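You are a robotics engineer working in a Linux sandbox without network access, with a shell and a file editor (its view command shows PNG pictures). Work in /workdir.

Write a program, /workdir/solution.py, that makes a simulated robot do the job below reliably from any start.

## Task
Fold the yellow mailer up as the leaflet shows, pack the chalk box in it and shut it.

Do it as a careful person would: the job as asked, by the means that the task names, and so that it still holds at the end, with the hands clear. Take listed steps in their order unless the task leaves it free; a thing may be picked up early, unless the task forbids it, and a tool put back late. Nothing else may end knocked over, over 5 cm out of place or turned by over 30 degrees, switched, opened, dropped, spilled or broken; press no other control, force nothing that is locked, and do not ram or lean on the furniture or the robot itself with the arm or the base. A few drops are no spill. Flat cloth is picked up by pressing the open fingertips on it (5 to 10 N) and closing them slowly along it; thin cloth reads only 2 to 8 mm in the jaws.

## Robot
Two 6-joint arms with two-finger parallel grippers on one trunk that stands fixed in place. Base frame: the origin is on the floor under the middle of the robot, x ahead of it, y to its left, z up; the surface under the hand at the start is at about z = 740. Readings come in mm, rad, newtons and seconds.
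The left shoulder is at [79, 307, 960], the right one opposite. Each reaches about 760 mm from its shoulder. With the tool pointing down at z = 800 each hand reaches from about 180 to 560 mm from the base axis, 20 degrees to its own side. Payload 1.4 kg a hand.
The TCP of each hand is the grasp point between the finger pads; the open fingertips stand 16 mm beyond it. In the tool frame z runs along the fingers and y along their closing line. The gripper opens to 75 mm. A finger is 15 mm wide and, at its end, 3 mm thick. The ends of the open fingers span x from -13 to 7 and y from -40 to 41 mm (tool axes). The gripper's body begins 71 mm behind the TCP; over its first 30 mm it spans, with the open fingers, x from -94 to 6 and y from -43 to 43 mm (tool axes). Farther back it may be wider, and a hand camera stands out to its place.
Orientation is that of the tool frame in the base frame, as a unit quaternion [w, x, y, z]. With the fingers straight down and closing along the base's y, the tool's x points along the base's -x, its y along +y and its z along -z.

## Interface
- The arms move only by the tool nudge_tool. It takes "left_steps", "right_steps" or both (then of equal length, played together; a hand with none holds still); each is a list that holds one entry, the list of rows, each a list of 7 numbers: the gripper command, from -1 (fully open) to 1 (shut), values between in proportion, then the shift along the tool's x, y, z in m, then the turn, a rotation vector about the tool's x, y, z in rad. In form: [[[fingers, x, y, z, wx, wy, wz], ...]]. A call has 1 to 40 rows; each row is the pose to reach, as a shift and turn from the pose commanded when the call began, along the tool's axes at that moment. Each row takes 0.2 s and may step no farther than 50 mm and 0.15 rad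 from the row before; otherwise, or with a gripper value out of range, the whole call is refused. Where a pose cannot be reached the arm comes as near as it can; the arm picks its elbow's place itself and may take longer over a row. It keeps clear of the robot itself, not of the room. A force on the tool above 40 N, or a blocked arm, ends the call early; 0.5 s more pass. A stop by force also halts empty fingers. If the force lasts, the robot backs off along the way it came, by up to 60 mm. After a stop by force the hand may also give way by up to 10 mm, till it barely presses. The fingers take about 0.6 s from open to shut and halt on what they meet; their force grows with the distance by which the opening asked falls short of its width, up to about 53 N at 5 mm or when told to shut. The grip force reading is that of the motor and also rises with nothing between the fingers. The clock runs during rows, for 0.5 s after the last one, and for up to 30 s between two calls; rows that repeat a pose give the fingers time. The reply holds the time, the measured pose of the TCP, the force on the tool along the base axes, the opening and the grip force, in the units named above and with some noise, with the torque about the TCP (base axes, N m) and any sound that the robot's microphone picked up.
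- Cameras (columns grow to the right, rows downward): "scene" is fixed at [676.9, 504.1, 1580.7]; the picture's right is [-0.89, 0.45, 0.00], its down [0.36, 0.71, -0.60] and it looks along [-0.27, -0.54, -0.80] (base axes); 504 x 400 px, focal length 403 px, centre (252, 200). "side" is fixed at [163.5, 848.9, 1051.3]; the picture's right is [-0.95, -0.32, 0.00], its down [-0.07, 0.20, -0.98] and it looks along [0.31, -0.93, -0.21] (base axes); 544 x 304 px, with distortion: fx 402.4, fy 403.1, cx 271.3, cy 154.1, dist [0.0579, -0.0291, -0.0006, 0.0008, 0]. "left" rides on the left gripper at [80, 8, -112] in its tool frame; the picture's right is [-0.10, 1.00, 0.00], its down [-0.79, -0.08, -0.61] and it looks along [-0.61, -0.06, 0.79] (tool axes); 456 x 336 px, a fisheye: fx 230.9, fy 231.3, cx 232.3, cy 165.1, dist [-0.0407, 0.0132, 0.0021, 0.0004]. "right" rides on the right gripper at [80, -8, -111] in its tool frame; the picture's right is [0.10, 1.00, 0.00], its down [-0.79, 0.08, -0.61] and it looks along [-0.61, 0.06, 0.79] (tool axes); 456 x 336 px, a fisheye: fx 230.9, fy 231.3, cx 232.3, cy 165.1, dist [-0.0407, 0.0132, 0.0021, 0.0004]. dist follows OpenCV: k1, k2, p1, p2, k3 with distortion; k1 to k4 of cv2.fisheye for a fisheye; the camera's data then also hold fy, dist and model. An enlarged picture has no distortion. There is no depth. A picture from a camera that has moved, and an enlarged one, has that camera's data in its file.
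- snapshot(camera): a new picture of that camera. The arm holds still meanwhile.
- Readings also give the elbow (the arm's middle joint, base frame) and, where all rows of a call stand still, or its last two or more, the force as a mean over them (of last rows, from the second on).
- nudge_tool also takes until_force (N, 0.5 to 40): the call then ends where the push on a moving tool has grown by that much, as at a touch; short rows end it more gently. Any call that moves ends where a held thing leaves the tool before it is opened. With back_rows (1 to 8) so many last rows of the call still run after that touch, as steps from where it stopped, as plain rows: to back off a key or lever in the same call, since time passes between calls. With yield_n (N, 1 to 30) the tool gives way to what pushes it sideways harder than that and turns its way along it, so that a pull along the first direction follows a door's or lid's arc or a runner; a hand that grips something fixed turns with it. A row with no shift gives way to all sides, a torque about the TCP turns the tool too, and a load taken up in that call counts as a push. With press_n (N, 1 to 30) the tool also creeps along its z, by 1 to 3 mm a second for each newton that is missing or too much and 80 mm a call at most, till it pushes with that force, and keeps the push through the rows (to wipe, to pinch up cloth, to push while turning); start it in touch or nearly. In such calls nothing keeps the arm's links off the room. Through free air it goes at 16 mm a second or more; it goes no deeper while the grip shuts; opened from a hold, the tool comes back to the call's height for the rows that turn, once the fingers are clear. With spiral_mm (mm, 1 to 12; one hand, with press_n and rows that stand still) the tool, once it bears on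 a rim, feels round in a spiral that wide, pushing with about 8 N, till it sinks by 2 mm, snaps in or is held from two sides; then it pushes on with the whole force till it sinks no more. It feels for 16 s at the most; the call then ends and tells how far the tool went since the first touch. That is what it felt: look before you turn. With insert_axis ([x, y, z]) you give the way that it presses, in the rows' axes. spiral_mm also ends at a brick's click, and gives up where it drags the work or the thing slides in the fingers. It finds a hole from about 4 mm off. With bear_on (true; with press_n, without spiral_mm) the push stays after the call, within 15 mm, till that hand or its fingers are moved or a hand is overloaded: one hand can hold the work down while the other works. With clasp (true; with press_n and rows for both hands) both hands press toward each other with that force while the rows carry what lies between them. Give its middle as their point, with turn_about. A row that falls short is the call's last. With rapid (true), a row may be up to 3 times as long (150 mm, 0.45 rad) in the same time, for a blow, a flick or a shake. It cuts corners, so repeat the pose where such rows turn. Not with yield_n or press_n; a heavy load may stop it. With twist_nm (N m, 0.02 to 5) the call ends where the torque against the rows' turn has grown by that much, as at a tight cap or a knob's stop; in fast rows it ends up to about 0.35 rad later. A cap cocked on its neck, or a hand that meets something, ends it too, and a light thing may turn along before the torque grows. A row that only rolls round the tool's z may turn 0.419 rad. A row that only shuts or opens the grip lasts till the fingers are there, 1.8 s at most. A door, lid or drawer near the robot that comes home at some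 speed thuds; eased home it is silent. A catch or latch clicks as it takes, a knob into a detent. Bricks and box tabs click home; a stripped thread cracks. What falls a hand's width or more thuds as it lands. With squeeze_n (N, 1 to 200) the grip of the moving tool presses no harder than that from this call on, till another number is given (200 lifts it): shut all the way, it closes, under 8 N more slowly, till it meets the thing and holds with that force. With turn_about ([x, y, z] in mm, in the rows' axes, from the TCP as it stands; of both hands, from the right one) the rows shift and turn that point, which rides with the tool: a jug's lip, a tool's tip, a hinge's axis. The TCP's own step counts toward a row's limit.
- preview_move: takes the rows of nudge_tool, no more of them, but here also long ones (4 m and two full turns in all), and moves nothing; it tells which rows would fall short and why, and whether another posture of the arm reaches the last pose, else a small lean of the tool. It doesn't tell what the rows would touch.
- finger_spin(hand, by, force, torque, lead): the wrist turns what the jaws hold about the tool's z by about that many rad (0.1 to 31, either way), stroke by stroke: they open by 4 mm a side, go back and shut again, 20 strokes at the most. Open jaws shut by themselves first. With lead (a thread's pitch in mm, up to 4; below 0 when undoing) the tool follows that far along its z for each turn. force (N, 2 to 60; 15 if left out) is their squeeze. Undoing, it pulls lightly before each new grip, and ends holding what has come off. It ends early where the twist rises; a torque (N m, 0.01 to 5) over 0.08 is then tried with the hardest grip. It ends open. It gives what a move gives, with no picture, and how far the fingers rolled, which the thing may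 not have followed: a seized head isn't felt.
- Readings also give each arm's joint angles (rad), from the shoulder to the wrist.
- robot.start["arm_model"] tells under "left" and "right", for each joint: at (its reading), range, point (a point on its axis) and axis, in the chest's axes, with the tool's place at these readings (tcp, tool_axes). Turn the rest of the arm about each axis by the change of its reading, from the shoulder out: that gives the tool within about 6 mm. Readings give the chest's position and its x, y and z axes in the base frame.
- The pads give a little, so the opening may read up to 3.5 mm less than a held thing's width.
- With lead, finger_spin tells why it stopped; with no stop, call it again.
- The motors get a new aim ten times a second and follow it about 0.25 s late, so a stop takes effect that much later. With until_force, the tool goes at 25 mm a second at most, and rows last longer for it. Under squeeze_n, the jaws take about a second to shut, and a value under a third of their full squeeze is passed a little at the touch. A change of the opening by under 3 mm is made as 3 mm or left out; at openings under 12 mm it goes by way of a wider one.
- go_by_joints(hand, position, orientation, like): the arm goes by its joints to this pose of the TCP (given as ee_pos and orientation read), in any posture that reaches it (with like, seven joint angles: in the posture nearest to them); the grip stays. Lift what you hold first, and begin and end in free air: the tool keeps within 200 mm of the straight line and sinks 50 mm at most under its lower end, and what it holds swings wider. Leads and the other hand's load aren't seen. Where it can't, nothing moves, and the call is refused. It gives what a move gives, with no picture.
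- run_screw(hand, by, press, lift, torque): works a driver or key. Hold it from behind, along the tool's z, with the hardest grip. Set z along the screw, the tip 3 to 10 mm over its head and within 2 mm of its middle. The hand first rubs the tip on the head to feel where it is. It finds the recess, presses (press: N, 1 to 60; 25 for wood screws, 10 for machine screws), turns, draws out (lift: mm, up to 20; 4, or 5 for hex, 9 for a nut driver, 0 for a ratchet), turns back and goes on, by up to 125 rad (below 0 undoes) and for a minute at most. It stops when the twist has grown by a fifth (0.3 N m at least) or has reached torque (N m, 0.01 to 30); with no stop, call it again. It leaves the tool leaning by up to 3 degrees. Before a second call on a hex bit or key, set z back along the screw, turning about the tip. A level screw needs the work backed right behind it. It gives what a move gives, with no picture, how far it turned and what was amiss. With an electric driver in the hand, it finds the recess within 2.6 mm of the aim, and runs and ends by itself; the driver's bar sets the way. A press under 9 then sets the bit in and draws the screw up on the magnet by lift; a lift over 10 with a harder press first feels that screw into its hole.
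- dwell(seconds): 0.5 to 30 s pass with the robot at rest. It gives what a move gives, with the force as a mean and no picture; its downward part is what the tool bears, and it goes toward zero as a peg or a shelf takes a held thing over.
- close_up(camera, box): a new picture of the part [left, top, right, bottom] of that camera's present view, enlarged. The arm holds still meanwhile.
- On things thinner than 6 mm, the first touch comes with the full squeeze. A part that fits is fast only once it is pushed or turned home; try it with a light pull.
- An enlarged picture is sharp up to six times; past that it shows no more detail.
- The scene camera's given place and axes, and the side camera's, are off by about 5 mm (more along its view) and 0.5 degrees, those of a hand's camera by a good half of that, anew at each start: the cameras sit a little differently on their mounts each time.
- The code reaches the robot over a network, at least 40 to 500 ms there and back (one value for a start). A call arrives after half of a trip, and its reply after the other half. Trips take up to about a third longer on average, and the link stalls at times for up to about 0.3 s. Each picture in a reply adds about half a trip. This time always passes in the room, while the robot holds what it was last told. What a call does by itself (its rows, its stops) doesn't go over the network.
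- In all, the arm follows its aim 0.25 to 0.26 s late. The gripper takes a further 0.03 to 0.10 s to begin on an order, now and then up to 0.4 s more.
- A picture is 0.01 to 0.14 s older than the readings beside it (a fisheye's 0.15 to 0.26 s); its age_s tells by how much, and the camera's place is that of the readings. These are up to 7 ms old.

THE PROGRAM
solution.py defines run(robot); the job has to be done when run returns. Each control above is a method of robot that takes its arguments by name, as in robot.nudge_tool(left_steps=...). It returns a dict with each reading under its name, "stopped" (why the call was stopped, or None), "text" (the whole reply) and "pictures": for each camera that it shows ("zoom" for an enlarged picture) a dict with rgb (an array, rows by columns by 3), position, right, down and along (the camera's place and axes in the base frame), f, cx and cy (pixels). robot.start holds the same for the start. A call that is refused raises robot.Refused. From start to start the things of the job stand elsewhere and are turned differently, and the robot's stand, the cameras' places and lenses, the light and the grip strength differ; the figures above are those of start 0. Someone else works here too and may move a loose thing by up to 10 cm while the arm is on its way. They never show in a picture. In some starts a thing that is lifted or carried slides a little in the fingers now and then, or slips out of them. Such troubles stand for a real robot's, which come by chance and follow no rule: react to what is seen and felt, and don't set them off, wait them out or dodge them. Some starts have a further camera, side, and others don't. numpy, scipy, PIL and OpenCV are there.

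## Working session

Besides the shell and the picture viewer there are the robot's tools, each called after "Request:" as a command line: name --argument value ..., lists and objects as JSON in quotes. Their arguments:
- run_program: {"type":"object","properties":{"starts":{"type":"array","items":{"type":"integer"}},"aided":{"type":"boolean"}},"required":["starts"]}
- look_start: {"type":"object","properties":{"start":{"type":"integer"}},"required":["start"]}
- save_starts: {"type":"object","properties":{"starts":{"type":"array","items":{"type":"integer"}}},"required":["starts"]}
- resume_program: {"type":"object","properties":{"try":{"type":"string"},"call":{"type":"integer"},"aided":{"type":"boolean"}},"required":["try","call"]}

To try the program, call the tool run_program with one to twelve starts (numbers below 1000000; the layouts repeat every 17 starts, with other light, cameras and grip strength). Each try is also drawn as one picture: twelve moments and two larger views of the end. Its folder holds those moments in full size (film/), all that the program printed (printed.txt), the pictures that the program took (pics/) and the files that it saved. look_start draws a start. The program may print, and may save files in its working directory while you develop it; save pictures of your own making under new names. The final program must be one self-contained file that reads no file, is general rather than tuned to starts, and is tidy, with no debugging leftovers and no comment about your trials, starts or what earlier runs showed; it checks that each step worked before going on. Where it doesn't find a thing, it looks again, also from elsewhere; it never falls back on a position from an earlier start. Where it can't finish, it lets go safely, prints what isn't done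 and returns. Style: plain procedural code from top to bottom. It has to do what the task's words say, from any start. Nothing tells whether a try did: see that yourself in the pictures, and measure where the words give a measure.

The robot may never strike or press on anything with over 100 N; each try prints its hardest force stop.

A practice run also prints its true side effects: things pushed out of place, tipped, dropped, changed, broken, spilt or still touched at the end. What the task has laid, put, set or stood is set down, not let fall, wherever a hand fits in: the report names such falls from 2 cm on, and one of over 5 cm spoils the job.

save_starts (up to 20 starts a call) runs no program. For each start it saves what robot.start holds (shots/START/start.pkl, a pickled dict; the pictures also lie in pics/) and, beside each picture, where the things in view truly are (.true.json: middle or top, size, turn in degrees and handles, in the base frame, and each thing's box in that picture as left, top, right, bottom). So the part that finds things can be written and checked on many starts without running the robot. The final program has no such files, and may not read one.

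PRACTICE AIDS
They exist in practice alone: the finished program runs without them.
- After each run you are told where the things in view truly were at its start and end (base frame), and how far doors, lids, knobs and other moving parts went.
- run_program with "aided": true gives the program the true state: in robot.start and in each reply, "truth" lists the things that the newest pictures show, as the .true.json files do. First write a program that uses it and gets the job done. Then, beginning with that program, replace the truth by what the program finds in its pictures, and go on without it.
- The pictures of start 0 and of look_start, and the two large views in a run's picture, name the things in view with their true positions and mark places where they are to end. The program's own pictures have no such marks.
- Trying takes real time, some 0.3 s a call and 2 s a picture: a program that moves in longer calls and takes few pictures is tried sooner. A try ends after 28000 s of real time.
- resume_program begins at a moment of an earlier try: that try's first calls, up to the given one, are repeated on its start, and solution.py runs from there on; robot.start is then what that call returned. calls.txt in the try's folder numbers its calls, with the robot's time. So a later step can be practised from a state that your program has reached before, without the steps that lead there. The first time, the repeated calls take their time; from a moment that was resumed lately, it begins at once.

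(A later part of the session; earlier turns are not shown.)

```bash
cd /workdir && cat mk.sh && wc -l src/*.py && cat src/e3.py && cat src/st4.py
```

```text
cd /workdir; rm -rf locks; mkdir locks; cat src/base0.py src/model0.py src/arm1.py src/st*.py > lib.py; cat lib.py src/e3.py > solution.py; cat src/coll.py >> lib.py; python3 -c "import ast;ast.parse(open('solution.py').read())"; date
   99 src/arm0.py
  158 src/arm1.py
   96 src/base0.py
   41 src/coll.py
   25 src/e1.py
   27 src/e2.py
   17 src/e3.py
   47 src/model0.py
   24 src/old_pinch.py
   51 src/st1.py
   43 src/st2.py
   29 src/st3.py
   16 src/st4.py
  673 total
def run(robot):
    begin(robot,CAL0);look()
    try: job()
    except StopIteration: pass
def dump():
    I=inv(S['M'])
    for t in S['things']:
        if 'right' in t['name'] and 'lid' not in t['name'] or t['name'][-9:] in('back wall','ront wall'): log(t['name'][14:],t['now'],'c',tf(I,t['centre']),'p',tf(I,t['pivot']),t['size'],[k for k in t if k not in('name','now','centre','pivot','size')][:12] if 'inner' in t['name'] else '')
def job():
    dump();wait(.5);log(S['r']['text'][:60],[k for k in S['r'] if not k.startswith(('left','right'))]);snap('left');snap('right');snap('side');zoom([0,-90,30],70);zoom([0,-90,30],90,'side')
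    M=S['M'];h='right';T=hand(h)
    for sq in (14,8):
        move(grip={h:0},squeeze_n=sq,hold=2);rep('sq',h)
        for f in (12,22,30):
            move(**{h:loaded(h,T,[0,0,-f],tf(T,TIP))},step=10);snap('scene');rep(f'push {f}',h);log([k for k in S['r'] if not k.startswith(('left','right'))][4:])
        move(**{h:T})
    move(grip={h:30},squeeze_n=200,hold=2);look();rep('open',h)
def side_wall(h):
    M=S['M'];a0=S['ang'][h+' inner wall'];t0=S['ang'].get(h+' wall top',0);edge=152.6+48.6*cosd(a0+t0);inward=M[:3,:3]@[0,-SIDE[h],0]
    G=lambda v,z,out,near=0,op=0:aim(h,M,[-20,v,z],0,out,near,finger(op/2))
    P=lambda r,a:(95.6+r*cosd(a),r*sind(a))
    start=G(edge+12,5,55)
    move(**{h:[aloft(h,start,120),G(edge+25,50,55),start]},grip={h:0},squeeze_n=200);o=settle(h,start,tol=1.5,n=1)
    move(**{h:o@G(edge-10,4,55)},step=10,hold=0)
    move(**{h:[G(*P(r,a),l) for r,a,l in ((86,10,57),(84,27,60),(80,46,64),(44,46,66))]},step=15)
    A=steps(46,85,13)
    fix=trace(h,[G(*P(42,a),np.interp(a,[46,85],[66,72]),np.interp(a,[46,85],[0,10])) for a in A],[inward*np.interp(a,[46,85],[.5,2]) for a in A],tag='outer')
    ops=[21,42];fix=trace(h,[G(99,42,72,10,op) for op in ops],[inward*2]*2,ops,fix,tag='open')
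    L=steps(72,0,12);fix=trace(h,[G(97.5,42,l,np.interp(l,[40,72],[25,10]),42) for l in L],[inward*2]*len(L),None,fix,tag='roll')
    fix=trace(h,[G(97,z,0,25,42) for z in (34,26,20)],[inward*2]*3,None,fix,tag='down')
    ops=[34,26,18,12,7];fix=trace(h,[G(96.5,20,0,25,op) for op in ops],[inward*k for k in (1.6,1.2,.8,.4,0)],ops,fix,tag='close')
    move(grip={h:0},hold=3);look();rep('pinched',*HANDS)
    move(grip={h:30},hold=2);move(**{h:pose([-30,0,100])@hand(h)},hold=0);look();rep(h+' side')
```

```bash
cd /workdir && cat src/base0.py src/model0.py src/arm1.py
```

```text
import numpy as np, cv2, pickle, time
from scipy.spatial.transform import Rotation as Rot
from scipy.optimize import least_squares
np.set_printoptions(precision=1,suppress=True,linewidth=200)
TABLE=740.
HANDS=('left','right')
DOWN=np.diag([-1.,1,-1])
def unit(v):
    v=np.asarray(v,float);return v/np.linalg.norm(v)
def rotv(w): return cv2.Rodrigues(np.asarray(w,float))[0]
def rot(axis,deg): return rotv(unit(axis)*np.radians(deg))
def Rx(d): return rot([1,0,0],d)
def Ry(d): return rot([0,1,0],d)
def Rz(d): return rot([0,0,1],d)
def logR(R): return Rot.from_matrix(R).as_rotvec()
def pose(p=(0,0,0),R=np.eye(3)):
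    T=np.eye(4);T[:3,:3]=R;T[:3,3]=p;return T
def inv(T): return pose(-T[:3,:3].T@T[:3,3],T[:3,:3].T)
def tf(T,P): return np.asarray(P,float)@T[:3,:3].T+T[:3,3]
def about(point,R): return pose(np.asarray(point,float)-R@point,R)
def q2R(q): return Rot.from_quat([q[1],q[2],q[3],q[0]]).as_matrix()
def read_pose(r,h): return pose(r[h+'_ee_pos'],q2R(r[h+'_orientation']))
def fk(model,q,frames=False):
    T=np.eye(4);ax=[];pt=[]
    for i in (0,1,3,4,5,6):
        a=unit(model['axis'][i]);p=np.array(model['point'][i])+[0,0,960]
        ax.append(T[:3,:3]@a);pt.append(tf(T,p))
        T=T@about(p,rotv(a*(q[i]-model['at'][i])))
    U,_,Vt=np.linalg.svd(np.array(model['tool_axes']).T)
    T=T@pose(np.array(model['tcp'])+[0,0,960],U@Vt)
    return (T,np.array(ax),np.array(pt)) if frames else T
JI=[0,1,3,4,5,6]
def jac(model,q):
    T,ax,pt=fk(model,q,True)
    return T,np.vstack([np.cross(ax,T[:3,3]-pt).T,ax.T])
def ik(model,T,q0,iters=40):
    q=np.array(q0,float);rg=np.array(model['range']);W=np.array([1,1,1,200,200,200.])
    for _ in range(iters):
        F,J=jac(model,q)
        e=np.r_[T[:3,3]-F[:3,3],logR(T[:3,:3]@F[:3,:3].T)]*W
        if np.linalg.norm(e)<.05: break
        J=J*W[:,None];d=np.linalg.solve(J.T@J+25*np.eye(6),J.T@e)
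        q[JI]+=d*min(1,.4/np.abs(d).max());q=np.clip(q,rg[:,0],rg[:,1])
    return q,np.linalg.norm(e)
def cam_pose(c):
    U,_,Vt=np.linalg.svd(np.array([c['right'],c['down'],c['along']]).T)
    return pose(c['position'],U@Vt)
def project(c,X):
    x,y,z=X[...,0],X[...,1],X[...,2]
    f=c['f'];fy=c.get('fy',f);m=c.get('model')
    if m=='fisheye':
        r=np.hypot(x,y)+1e-9;th=np.arctan2(r,z);k=c['dist'];t2=th*th
        td=th*(1+t2*(k[0]+t2*(k[1]+t2*(k[2]+t2*k[3]))))
        a,b,ok=td*x/r,td*y/r,th<1.05
    else:
        ok=z>1;z=np.maximum(z,1);a=x/z;b=y/z
        if m=='radial':
            k=c['dist'];r2=a*a+b*b;g=1+k[0]*r2+k[1]*r2**2+k[4]*r2**3;ok=ok&(r2<1)
            a,b=a*g+2*k[2]*a*b+k[3]*(r2+2*a*a),b*g+k[2]*(r2+2*b*b)+2*k[3]*a*b
    uv=np.stack([c['cx']+f*a-.5,c['cy']+fy*b-.5],-1);h,w=c['rgb'].shape[:2]
    return uv,ok&(uv[...,0]>1)&(uv[...,0]<w-2)&(uv[...,1]>1)&(uv[...,1]<h-2)
def truth_mailer(things):
    LOC={'back wall':([82,0],[56,0]),'front wall':([-81.7,0],[-56,0]),'lid':([162.8,0],[107.9,0]),'tuck flap':([240.8,0],[217.8,0])}
    for n,s in (('left',1),('right',-1)):
        LOC.update({n+' back ear':([80.4,117.7*s],[82.5,93.35*s]),n+' front ear':([-80.4,117.8*s],[-82.5,93.35*s]),n+' inner wall':([0,178.1*s],[0,152.6*s]),n+' outer wall':([0,121.9*s],[0,95.7*s]),n+' wall top':([0,150.3*s],[0,147.8*s]),n+' lid wing':([164.9,106.8*s],[162,87.5*s])})
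    T={t['name']:t for t in things};m=T['yellow mailer'];A=[[0,0]];B=[m['centre'][:2]]
    flat=all(abs(t.get('now',0))<2 for n,t in T.items() if n.startswith('yellow'))
    for n,(c,p) in LOC.items():
        t=T.get('yellow mailer '+n)
        if t and flat: A+=[c,p];B+=[t['centre'][:2],t['pivot'][:2]]
        elif t and ('outer' in n or n in('back wall','front wall')): A+=[p];B+=[t['pivot'][:2]]
    A=np.array(A,float);B=np.array(B,float)
    if len(A)<3: return pose([*m['centre'][:2],TABLE],Rz(m['yaw']+90))
    a=A-A.mean(0);b=B-B.mean(0);th=np.degrees(np.arctan2((a[:,0]*b[:,1]-a[:,1]*b[:,0]).sum(),(a*b).sum()))
    R=Rz(th);return pose([*(B.mean(0)-R[:2,:2]@A.mean(0)),TABLE],R)
def swing(axis,a,b):
    a=a-axis*(a@axis);b=b-axis*(b@axis)
    return np.arctan2(axis@np.cross(a,b),a@b)
def ik(model,T,q0=None):
    if 'home' not in model:
        T0,ax,pt=fk(model,model['at'],True);model['home']=(inv(T0),ax,pt,pt[5]+ax[5]*((pt[4]-pt[5])@ax[5]))
    I0,ax,pt,W0=model['home'];n=ax[1];G=T@I0
    t1=swing(ax[0],np.cross(n,[0,0,1]),tf(G,W0)-pt[0])
    G=about(pt[0],rotv(-t1*ax[0]))@G;z=G[:3,:3]@ax[5]
    level=np.cross(n,ax[4]);level*=np.sign(level@ax[5])
    t5=swing(ax[4],ax[5],n*(z@n)+level*np.sqrt(max(0,1-(z@n)**2)))
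    pitch=swing(n,level,z)
    t6=logR((rotv(n*pitch)@rotv(ax[4]*t5)).T@G[:3,:3])@ax[5]
    flat=lambda v:v-n*(v@n)
    reach=flat(tf(G,W0)-rotv(n*pitch)@(W0-pt[3])-pt[1]);a=flat(pt[2]-pt[1]);b=flat(pt[3]-pt[2])
    c=(reach@reach-a@a-b@b)/(2*np.linalg.norm(a)*np.linalg.norm(b));bend=swing(n,a,b)
    t3=np.sign(bend)*np.arccos(np.clip(c,-1,1))-bend
    t2=swing(n,a+rotv(n*t3)@b,reach)
    q=np.array(model['at'],float);q[JI]+=[t1,t2,t3,pitch-t2-t3,t5,t6];q[6]=(q[6]+np.pi)%(2*np.pi)-np.pi
    rg=np.array(model['range'])[JI];spare=np.minimum(q[JI]-rg[:,0],rg[:,1]-q[JI]).min()
    return q,(-1-abs(c) if abs(c)>1 else spare)
CARD=1.6
def mirror(P,su=1,sv=1): return [(u*su,v*sv) for u,v in P]
def both(half): return half+mirror(half,1,-1)[::-1]
def build_panels():
    P={}
    def add(name,parent,point,axis,outline): P[name]=dict(parent=parent,point=np.array([*point,CARD/2]),axis=np.array([*axis,0.]),outline=np.array(outline,float))
    add('floor',None,(0,0),(1,0),both([(-56,95.6),(56,95.6)]))
    notch=[(-107.2,10.5),(-101.8,9.1),(-98,5.2),(-96.7,0)]
    add('front','floor',(-56,0),(0,1),both([(-56,93.1),(-107.2,93.1)]+notch))
    add('back','floor',(56,0),(0,-1),both([(56,93.1),(107.9,93.1)]))
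    add('lid','back',(107.9,0),(0,-1),both([(107.9,87.2),(217.6,87.2)]))
    add('flap','lid',(217.6,0),(0,-1),both([(217.6,82.6),(241,82.6),(249.6,80.9),(256.9,76),(261.8,68.7),(263.5,60)]))
    ear=[(57.8,93.3),(58.5,140.6),(62.2,143.8),(90.2,143.8),(104.3,118.8),(106.2,93.3)]
    for n,s in (('left',1),('right',-1)):
        add(n+' front ear','front',(0,93.3*s),(s,0),mirror(ear,-1,s))
        add(n+' back ear','back',(0,93.3*s),(s,0),mirror(ear,1,s))
        add(n+' outer','floor',(0,95.6*s),(s,0),mirror([(-56,95.6),(-56,147.2),(56,147.2),(56,95.6)],1,s))
        add(n+' top',n+' outer',(0,147.7*s),(s,0),mirror([(-53.3,147.2),(-53.2,152.6),(53.2,152.6),(53.3,147.2)],1,s))
        add(n+' inner',n+' top',(0,152.6*s),(s,0),mirror([(-53.2,152.6),(-50.6,201.2),(-39.5,201.2),(-38,202.8),(-21.5,202.8),(-20,201.2),(20,201.2),(21.5,202.8),(38,202.8),(39.5,201.2),(50.6,201.2),(53.2,152.6)],1,s))
        add(n+' wing','lid',(0,87.4*s),(s,0),mirror([(110,87.2),(112,96),(117.3,104.7),(124,111.3),(132,117.5),(156,130.1),(196.6,130.1),(212,87.2)],1,s))
    return P
PANELS=build_panels()
def panel_frames(M,ang):
    F={}
    for n,p in PANELS.items():
        F[n]=M if p['parent'] is None else F[p['parent']]@about(p['point'],rotv(p['axis']*np.radians(ang.get(n,0))))
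    return F
def outline_samples(P,step=4.):
    area=np.sum(P[:,0]*np.roll(P[:,1],-1)-P[:,1]*np.roll(P[:,0],-1));pts=[];tan=[]
    for a,b in zip(P,np.roll(P,-1,0)):
        L=np.linalg.norm(b-a)
        if L<1e-6: continue
        n=max(1,int(round(L/step)))
        for k in range(n): pts.append(a+(b-a)*(k+.5)/n);tan.append((b-a)/L*np.sign(area))
    return np.array(pts),np.array(tan)
for p in PANELS.values():
    p['pts'],t=outline_samples(p['outline']);p['tan']=t;p['out']=np.c_[t[:,1],-t[:,0]]
def lift(P,z): return np.c_[P,np.full(len(P),z)]
def yellowness(rgb):
    f=rgb.astype('f4');return (f[...,0]+f[...,1])/2-f[...,2]
def sample(img,uv): return cv2.remap(img,uv[...,0].astype('f4'),uv[...,1].astype('f4'),cv2.INTER_LINEAR,borderMode=cv2.BORDER_REPLICATE)
def draw_model(c,C,M,ang,scale=2):
    im=cv2.resize(c['rgb'],None,fx=scale,fy=scale,interpolation=cv2.INTER_CUBIC);F=panel_frames(M,ang)
    for n,p in PANELS.items():
        uv,ok=project(c,tf(inv(C)@F[n],lift(p['pts'],CARD)))
        for x,y in uv[ok]: cv2.circle(im,(int((x+.5)*scale),int((y+.5)*scale)),1,(255,0,0),-1)
    return im
def grav(model,q):
    T,ax,pt=fk(model,q,True)
    coms=[(pt[1]+pt[2])/2,(pt[2]+pt[3])/2,(pt[3]+pt[4])/2,(pt[4]+pt[5])/2,tf(T,[-40,0,-85])];m=[1.47,.98,.47,.4,.65]
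    tau=np.zeros(6)
    for k,(c,mm) in enumerate(zip(coms,m)):
        d=c-pt[:k+2];tau[:k+2]+=-9.81*mm/1000*(ax[:k+2,0]*d[:,1]-ax[:k+2,1]*d[:,0])
    return tau
S={}
def arm_error(h,q,x=None):
    x=S['cal'][h] if x is None else x;model=S['model'][h]
    q2=np.array(q,float);q2[JI]+=np.radians(x[:6]+x[12:18]*grav(model,q))
    B=about([60,300 if h=='left' else -300,920],rotv(np.radians(x[21:24])))@pose(x[18:21])
    return B@fk(model,q2)@inv(fk(model,q))
def hand(h):
    r=S['r'];q=np.array(r[h+'_joint angles']);F,J=jac(S['model'][h],q)
    torque=J[:3].T@r[h+'_ft_force']/1000+J[3:].T@r[h+'_torque'];bent=q.copy()
    bent[JI]+=FLEX*(torque-np.clip(torque,-FRICTION,FRICTION))
    return arm_error(h,q)@fk(S['model'][h],bent)@inv(F)@read_pose(r,h)
FRICTION=np.array([.5,.7,.7,.35,.12,.1])
def to_read(h,T):
    Tr=T
    for _ in range(2):
        q,e=ik(S['model'][h],Tr);Tr=inv(arm_error(h,q))@T
    return Tr,e
def mix(A,B,t):
    return pose(A[:3,3]+t*(B[:3,3]-A[:3,3]),A[:3,:3]@rotv(t*logR(A[:3,:3].T@B[:3,:3])))
def gap(A,B): return np.linalg.norm(A[:3,3]-B[:3,3]),np.linalg.norm(logR(A[:3,:3].T@B[:3,:3]))
def log(*a): print(*a,file=S['log'],flush=True)
def keep(r):
    if 'truth' in r: S['true'].update(angles(r['truth']));S['things']=r['truth']
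    if 'clock' in r: S['hist'][r['clock']]=pickle.dumps({k:S[k] for k in ('cmd','grip','M','ang','true','r0')});pickle.dump(S['hist'],open('hist.pkl','wb'))
def move(step=30,turn=.13,hold=1,grip=None,**kw):
    W={};G={};grip=grip or {}
    for h in HANDS:
        if h not in kw and h not in grip: continue
        P=kw.pop(h,None);g=grip.get(h,S['grip'][h]);worst=1;W[h]=[S['cmd'][h]]
        if P is None: W[h].append(S['cmd'][h])
        else:
            for T in ([P] if isinstance(P,np.ndarray) else P):
                Tr,e=to_read(h,T);W[h].append(Tr);worst=min(worst,e)
        if worst<0: log('UNREACH',h,round(worst,2));need(worst>-.2,'reach')
        G[h]=[S['grip'][h],*g] if np.ndim(g) else [g]*len(W[h])
    m=max(len(w) for w in W.values());rows={h:[] for h in W}
    for h in W: G[h]+=[G[h][-1]]*(m-len(W[h]));W[h]+=[W[h][-1]]*(m-len(W[h]))
    for i in range(1,m):
        n=int(max(max(gap(W[h][i-1],W[h][i])[0]/step,gap(W[h][i-1],W[h][i])[1]/turn) for h in W))+1
        for h in W: rows[h]+=[(mix(W[h][i-1],W[h][i],k/n),G[h][i-1]+(G[h][i]-G[h][i-1])*k/n) for k in range(1,n+1)]
    for h in W: rows[h]+=[rows[h][-1]]*hold
    for a in range(0,len(rows[h]),40):
        args={}
        for h in W:
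            I=inv(S['cmd'][h]);args[h+'_steps']=[[[float(v) for v in (np.clip(1-g/37.5,-1,1),*((I@T)[:3,3]/1000),*logR((I@T)[:3,:3]))] for T,g in rows[h][a:a+40]]]
        r=S['r']=S['robot'].nudge_tool(**args,**kw)
        for h in W:
            S['cmd'][h],S['grip'][h]=rows[h][a:a+40][-1]
            if any(k.startswith(h+' hand') for k in r): log('NOTE',h,[r[k][-80:] for k in r if k.startswith(h+' hand')]);S['cmd'][h]=read_pose(r,h)
        if r['stopped']:
            log('STOP',r['stopped'])
            for h in HANDS: S['cmd'][h]=read_pose(r,h)
        for k in r:
            if 'sound' in k or 'heard' in k or 'micro' in k: log('SOUND',k,r[k])
        S['r0']={k:v for k,v in r.items() if k not in('pictures','text')};keep(r)
        if r['stopped']: need('40 N' not in r['stopped'],'force');break
    return r
def need(ok,what):
    if not ok: log('FAILED',what);raise StopIteration
def wait(s):
    r=S['r']=S['robot'].dwell(seconds=float(s))
    if r['stopped']: log('STOP',r['stopped']);S['cmd']={h:read_pose(r,h) for h in HANDS}
    S['r0']={k:v for k,v in r.items() if k not in('pictures','text')};keep(r)
TIP=np.array([0,0,16.])
def tool(M,p,yaw=0,tilt=0,toward=0,point=TIP):
    a=np.radians(toward);R=rot([-np.sin(a),np.cos(a),0],tilt)@Rz(yaw)@DOWN
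    return M@pose(np.asarray(p,float)-R@point,R)
def finger(y): return np.array([0,y,16.])
def angles(things):
    return {t['name'][14:]:t['now'] for t in things if 'now' in t and t['name'].startswith('yellow')}
def rep(tag,*hs,M=None,only=None):
    r=S['r'];M=S['M'] if M is None else M;o=[f"{r['clock']} {tag}"]
    for h in hs:
        H=inv(M)@hand(h);o.append(f"{h[0].upper()}{tf(H,TIP)} p{np.degrees(np.arctan2(-H[0,2],-H[2,2])):.0f} F{wrench(h,M)[0].round().astype(int)} my{wrench(h,M)[1][1]:.1f} op{r[h+'_opening']:.1f} g{r[h+'_grip_force']:.0f}")
    t={k:v for k,v in S['true'].items() if abs(v-S['shown'].get(k,0))>1};S['shown'].update(t)
    o.append(' '.join(f"{''.join(w[0] for w in k.split()) if k!='tuck flap' else 'flap'}={v:.0f}" for k,v in sorted(t.items())))
    if any(t['name']=='yellow mailer' for t in S['things']):
        m=[t for t in S['things'] if t['name']=='yellow mailer'][0];D=inv(S['M'])@truth_mailer(S['things']);a=np.degrees(np.arctan2(D[1,0],D[0,0]))
        if np.hypot(*D[:2,3])>2 or abs(a)>1 or m['tilt']>1: o.append(f"M{D[:2,3]} {a:.0f} t{m['tilt']}")
    log(' | '.join(o))
def zoom(p,rad,cam='scene'):
    c=S['st']['pictures'][cam];X=tf(inv(cam_pose(c))@S['M'],np.array(p,float));uv,_=project(c,X);r=rad*c['f']/X[2];h,w=c['rgb'].shape[:2];a=w/h
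    keep(S['robot'].close_up(camera=cam,box=[int(max(0,uv[0]-r*a)),int(max(0,uv[1]-r)),int(min(w,uv[0]+r*a)),int(min(h,uv[1]+r))]))
def snap(cam): keep(S['robot'].snapshot(camera=cam))
def look():
    snap('scene');S['M']=truth_mailer(S['things']);S['ang']=dict(S['true']);return S['M']
def begin(robot,cal):
    r=st=robot.start
    if st['clock']>0: st=pickle.load(open('/workdir/shots/0/start.pkl','rb'))
    S.update(robot=robot,st=st,r=r,model=st['arm_model'],cal=cal,log=open('log.txt','w'),hist={},true={},shown={},things=r.get('truth',[]),r0=None)
    if r['clock']>0:
        import glob
        for f in sorted(glob.glob('/workdir/runs/*/hist.pkl'))[::-1]:
            H=pickle.load(open(f,'rb'));k=[t for t in H if abs(t-r['clock'])<.06]
            if k: S.update(pickle.loads(H[k[0]]));S['r']=S['r0'];S['shown']=dict(S['true']);log('resumed',f);break
        else: raise RuntimeError('no history')
    else: S.update(cmd={h:read_pose(r,h) for h in HANDS},grip={h:75. for h in HANDS},M=truth_mailer(r['truth']),ang={})
def settle(h,T,pt=TIP,w=(1,1,1),tol=.8,n=2):
    off=np.zeros(3)
    for _ in range(n):
        e=(tf(T,pt)-tf(hand(h),pt))*w
        if np.linalg.norm(e)<tol: break
        off+=e;move(**{h:pose(off)@T})
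    return pose(off)
def cosd(a): return np.cos(np.radians(a))
def sind(a): return np.sin(np.radians(a))
def steps(a,b,d): return np.linspace(a,b,max(1,int(np.ceil(abs(b-a)/d)))+1)[1:]
HOME={'left':pose([300,330,980],DOWN),'right':pose([300,-330,980],DOWN)}
def rise(h,z=130,**kw):
    T=hand(h);move(**{h:pose([0,0,max(0,TABLE+z-tf(T,TIP)[2])])@T},hold=0,**kw)
def park(h): move(**{h:HOME[h]},step=45,hold=0)
CAL0={h:np.array(v) for h,v in {'left': [0.4553, -0.5772, -0.0988, -0.9299, 2.0517, 0.9173, 1.6521, 1.0008, -3.8629, -0.0924, 0.0155, -0.0708, -0.0, 0.0527, 0.0465, 0.5047, 0.6136, 0.2594, -3.7614, -3.6121, -1.0643, 0.1837, -0.558, -0.0126], 'right': [0.2749, -0.2823, -0.156, 1.6544, 0.2893, -1.7881, -1.3439, -0.2029, -0.7591, 0.0277, 0.0646, 0.0813, -0.0, 0.0439, 0.1165, 0.4939, 1.1606, 0.1124, 8.6986, 3.3726, -6.7242, -0.1862, -1.0245, 0.0077]}.items()}
STIFF=np.array([80,80,80,10,10,10.])
FLEX=np.radians([0,.05,.09,.5,.8,0])
def loaded(h,T,force,at,moment=(0,0,0)):
    """The pose to command so that the hand, standing at T, bears on its surroundings with this force (at a point) and moment."""
    model=S['model'][h];q,_=ik(model,to_read(h,T)[0]);F,J=jac(model,q);force=np.asarray(force,float)
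    torque=J[:3].T@force/1000+J[3:].T@(np.cross(at-T[:3,3],force)/1000+moment)
    q[JI]+=torque*(1/STIFF+FLEX)
    return fk(model,q)@inv(F)@T
def wrench(h,M):
    r=S['r'];f=np.array(r[h+'_ft_force']);t=np.array(r[h+'_torque'])
    return f@M[:3,:3],t@M[:3,:3]
SIDE={'left':1,'right':-1}
OTHER={'left':'right','right':'left'}
def aim(h,M,p,yaw=0,out=0,near=0,point=TIP):
    """Tool pose for one side of the mailer, written for the left side and mirrored for the right."""
    R=Rx(-out)@Ry(-near)@Rz(yaw)@DOWN;flip=np.diag([1,SIDE[h],1,1.])
    return M@flip@pose(np.asarray(p,float)-R@point,R)@flip
def shoulder(h): return np.array([79,307*SIDE[h],960.])
def aloft(h,T,z):
    """A pose over T's fingertips at this height, upright or leaning toward the shoulder as far as the wrist needs."""
    p=tf(T,TIP);p[2]=TABLE+z;axis=np.cross(T[:3,2],[0,0,-1])
    upright=rotv(axis/max(np.linalg.norm(axis),1e-9)*np.arccos(np.clip(-T[2,2],-1,1)))@T[:3,:3]
    for lean in range(0,60,8):
        R=rot(np.cross([0,0,1],shoulder(h)-p),lean)@upright;A=pose(p-R@TIP,R)
        if ik(S['model'][h],A)[1]>.15: break
    return A
def travel(h,T,z,**kw):
    A,B=aloft(h,hand(h),z),aloft(h,T,z)
    move(**{h:[A,aloft(h,mix(A,B,.5),z),B,T]},step=45,turn=.145,**kw)
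def trace(h,path,forces=None,grips=None,fix=None,limit=22,tag=None,E=None):
    """Follow the poses one by one, making up after each for how far the soft arm fell short."""
    fix=np.zeros(6) if fix is None else fix.copy()
    for k,T in enumerate(path):
        tip=tf(T,TIP);L=T if forces is None else loaded(h,T,forces[k],tip)
        move(**{h:pose(fix[:3])@about(tf(L,TIP),rotv(fix[3:]))@L},grip=None if grips is None else {h:[grips[k]]},step=9,turn=.12,hold=0)
        H=hand(h);e=np.r_[tip-tf(H,TIP),logR(T[:3,:3]@H[:3,:3].T)];fix+=.7*e
        fix[:3]*=min(1,limit/np.linalg.norm(fix[:3]));fix[3:]*=min(1,limit/200/np.linalg.norm(fix[3:]))
        if tag: snap('scene');R=(S['M'] if E is None else E)[:3,:3];rep(f'{tag} e{e[:3]@R} fix{(fix[:3]@R).round()}',h,M=E)
    return fix
```

Request:
resume_program --try "runs/038_start0" --call 322 --aided true

```text
start 0: the program crashed; ended at 506 s after 1 calls; force stops 0; side effects: present right side is still touched; present right inner is still touched; picture: runs/039_start0/film.png
truly, at the start (base frame, mm): yellow mailer middle [360.0, -37.0, 741.0], turned -73.0 degrees; chalk box middle [449.0, -312.0, 752.0], turned -96.0 degrees; yellow mailer inside top [363.0, -36.0, 742.0], turned -73.0 degrees; yellow mailer right front ear middle [318.0, -173.0, 741.0], turned to -0.0 degrees (shut 90.0, open 0.0); bed knob middle [284.0, 565.0, 753.0], turned 90.0 degrees; yellow mailer right inner wall middle [413.0, -207.0, 741.0], turned to 0.0 degrees (shut 90.0, open 0.0); yellow mailer right wall top middle [404.0, -180.0, 741.0], turned to 0.0 degrees (shut 90.0, open 0.0); yellow mailer right outer wall middle [396.0, -153.0, 741.0], turned to 0.0 degrees (shut 90.0, open 0.0); bed knob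 middle [324.0, 615.0, 753.0], turned 90.0 degrees; yellow mailer front wall middle [282.0, -61.0, 741.0], turned to 0.0 degrees (shut 90.0, open 0.0); tennis ball middle [537.0, 387.0, 773.0], turned 82.0 degrees; yellow mailer right back ear middle [471.0, -125.0, 741.0], turned to 0.0 degrees (shut 90.0, open 0.0); crown board middle [474.0, 575.0, 744.0], turned -89.0 degrees; shelf divider middle [314.0, 690.0, 767.0], turned -85.0 degrees; yellow mailer back wall middle [438.0, -12.0, 741.0], turned to -0.0 degrees (shut 90.0, open 0.0); yellow mailer left inner wall middle [307.0, 133.0, 741.0], turned to 0.0 degrees (shut 90.0, open 0.0)
truly, at the end (base frame, mm): yellow mailer middle [417.0, -2.0, 741.0], turned -89.0 degrees; chalk box middle [450.0, -290.0, 752.0], turned -96.0 degrees; yellow mailer inside top [421.0, -2.0, 742.0], turned -89.0 degrees; yellow mailer right front ear middle [384.0, -96.0, 769.0], turned to 89.9 degrees (shut 90.0, open 0.0); yellow mailer right inner wall middle [419.0, -94.0, 771.0], turned to 127.1 degrees (shut 90.0, open 0.0); yellow mailer right outer wall middle [419.0, -98.0, 767.0], turned to 90.5 degrees (shut 90.0, open 0.0); yellow mailer right wall top middle [419.0, -95.0, 795.0], turned to 52.4 degrees (shut 90.0, open 0.0); yellow mailer left front ear middle [379.0, 95.0, 769.0], turned to 79.6 degrees (shut 90.0, open 0.0); yellow mailer right back ear middle [455.0, -95.0, 769.0], turned to 89.9 degrees (shut 90.0, open 0.0); yellow mailer left back ear middle [450.0, 93.0, 769.0], turned to 87.7 degrees (shut 90.0, open 0.0); yellow mailer left outer wall middle [414.0, 120.0, 741.0], turned to 0.1 degrees (shut 90.0, open 0.0); yellow mailer front wall middle [357.0, -4.0, 767.0], turned to 81.8 degrees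 (shut 90.0, open 0.0); yellow mailer left wall top middle [413.0, 148.0, 741.0], turned to 0.1 degrees (shut 90.0, open 0.0); yellow mailer back wall middle [477.0, -1.0, 767.0], turned to 81.8 degrees (shut 90.0, open 0.0); yellow mailer left inner wall middle [413.0, 173.0, 752.0], turned to 25.1 degrees (shut 90.0, open 0.0); yellow mailer right lid wing middle [491.0, -107.0, 849.0], turned to 0.2 degrees (shut 90.0, open 0.0)
truly, parts that move: yellow mailer right front ear turns from 90 (shut) to 0 (open) degrees: -0 at the start, -11.9 to 152.5 on the way, 89.9 at the end; yellow mailer right inner wall turns from 90 (shut) to 0 (open) degrees: 0 at the start, 0 to 128.7 on the way, 127.1 at the end; yellow mailer right wall top turns from 90 (shut) to 0 (open) degrees: 0 at the start, -0.2 to 52.4 on the way, 52.4 at the end; yellow mailer right outer wall turns from 90 (shut) to 0 (open) degrees: 0 at the start, 0 to 93.4 on the way, 90.5 at the end; yellow mailer front wall turns from 90 (shut) to 0 (open) degrees: 0 at the start, 0 to 90.3 on the way, 81.8 at the end; yellow mailer right back ear turns from 90 (shut) to 0 (open) degrees: 0 at the start, -7.4 to 146.9 on the way, 89.9 at the end; yellow mailer back wall turns from 90 (shut) to 0 (open) degrees: -0 at the start, -0 to 144.1 on the way, 81.8 at the end; yellow mailer left inner wall turns from 90 (shut) to 0 (open) degrees: 0 at the start, 0 to 25.3 on the way, 25.1 at the end
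Traceback (most recent call last):
  File "solution.py", line 443, in run
    try: job()
         ~~~^^
  File "solution.py", line 450, in job
    dump();wait(.5);log(S['r']['text'][:60],[k for k in S['r'] if not k.startswith(('left','right'))]);snap('left');snap('right');snap('side');zoom([0,-90,30],70);zoom([0,-90,30],90,'side')
    ~~~~^^
  File "solution.py", line 448, in dump
    if 'right' in t['name'] and 'lid' not in t['name'] or t['name'][-9:] in('back wall','ront wall'): log(t['name'][14:],t['now'],'c',tf(I,t['centre']),'p',tf(I,t['pivot']),t['size'],[k for k in t if k not in('name','now','centre','pivot','size')][:12] if 'inner' in t['name'] else '')
                                                                                                                                                                             ~^^^^^^^^
KeyError: 'size'
```

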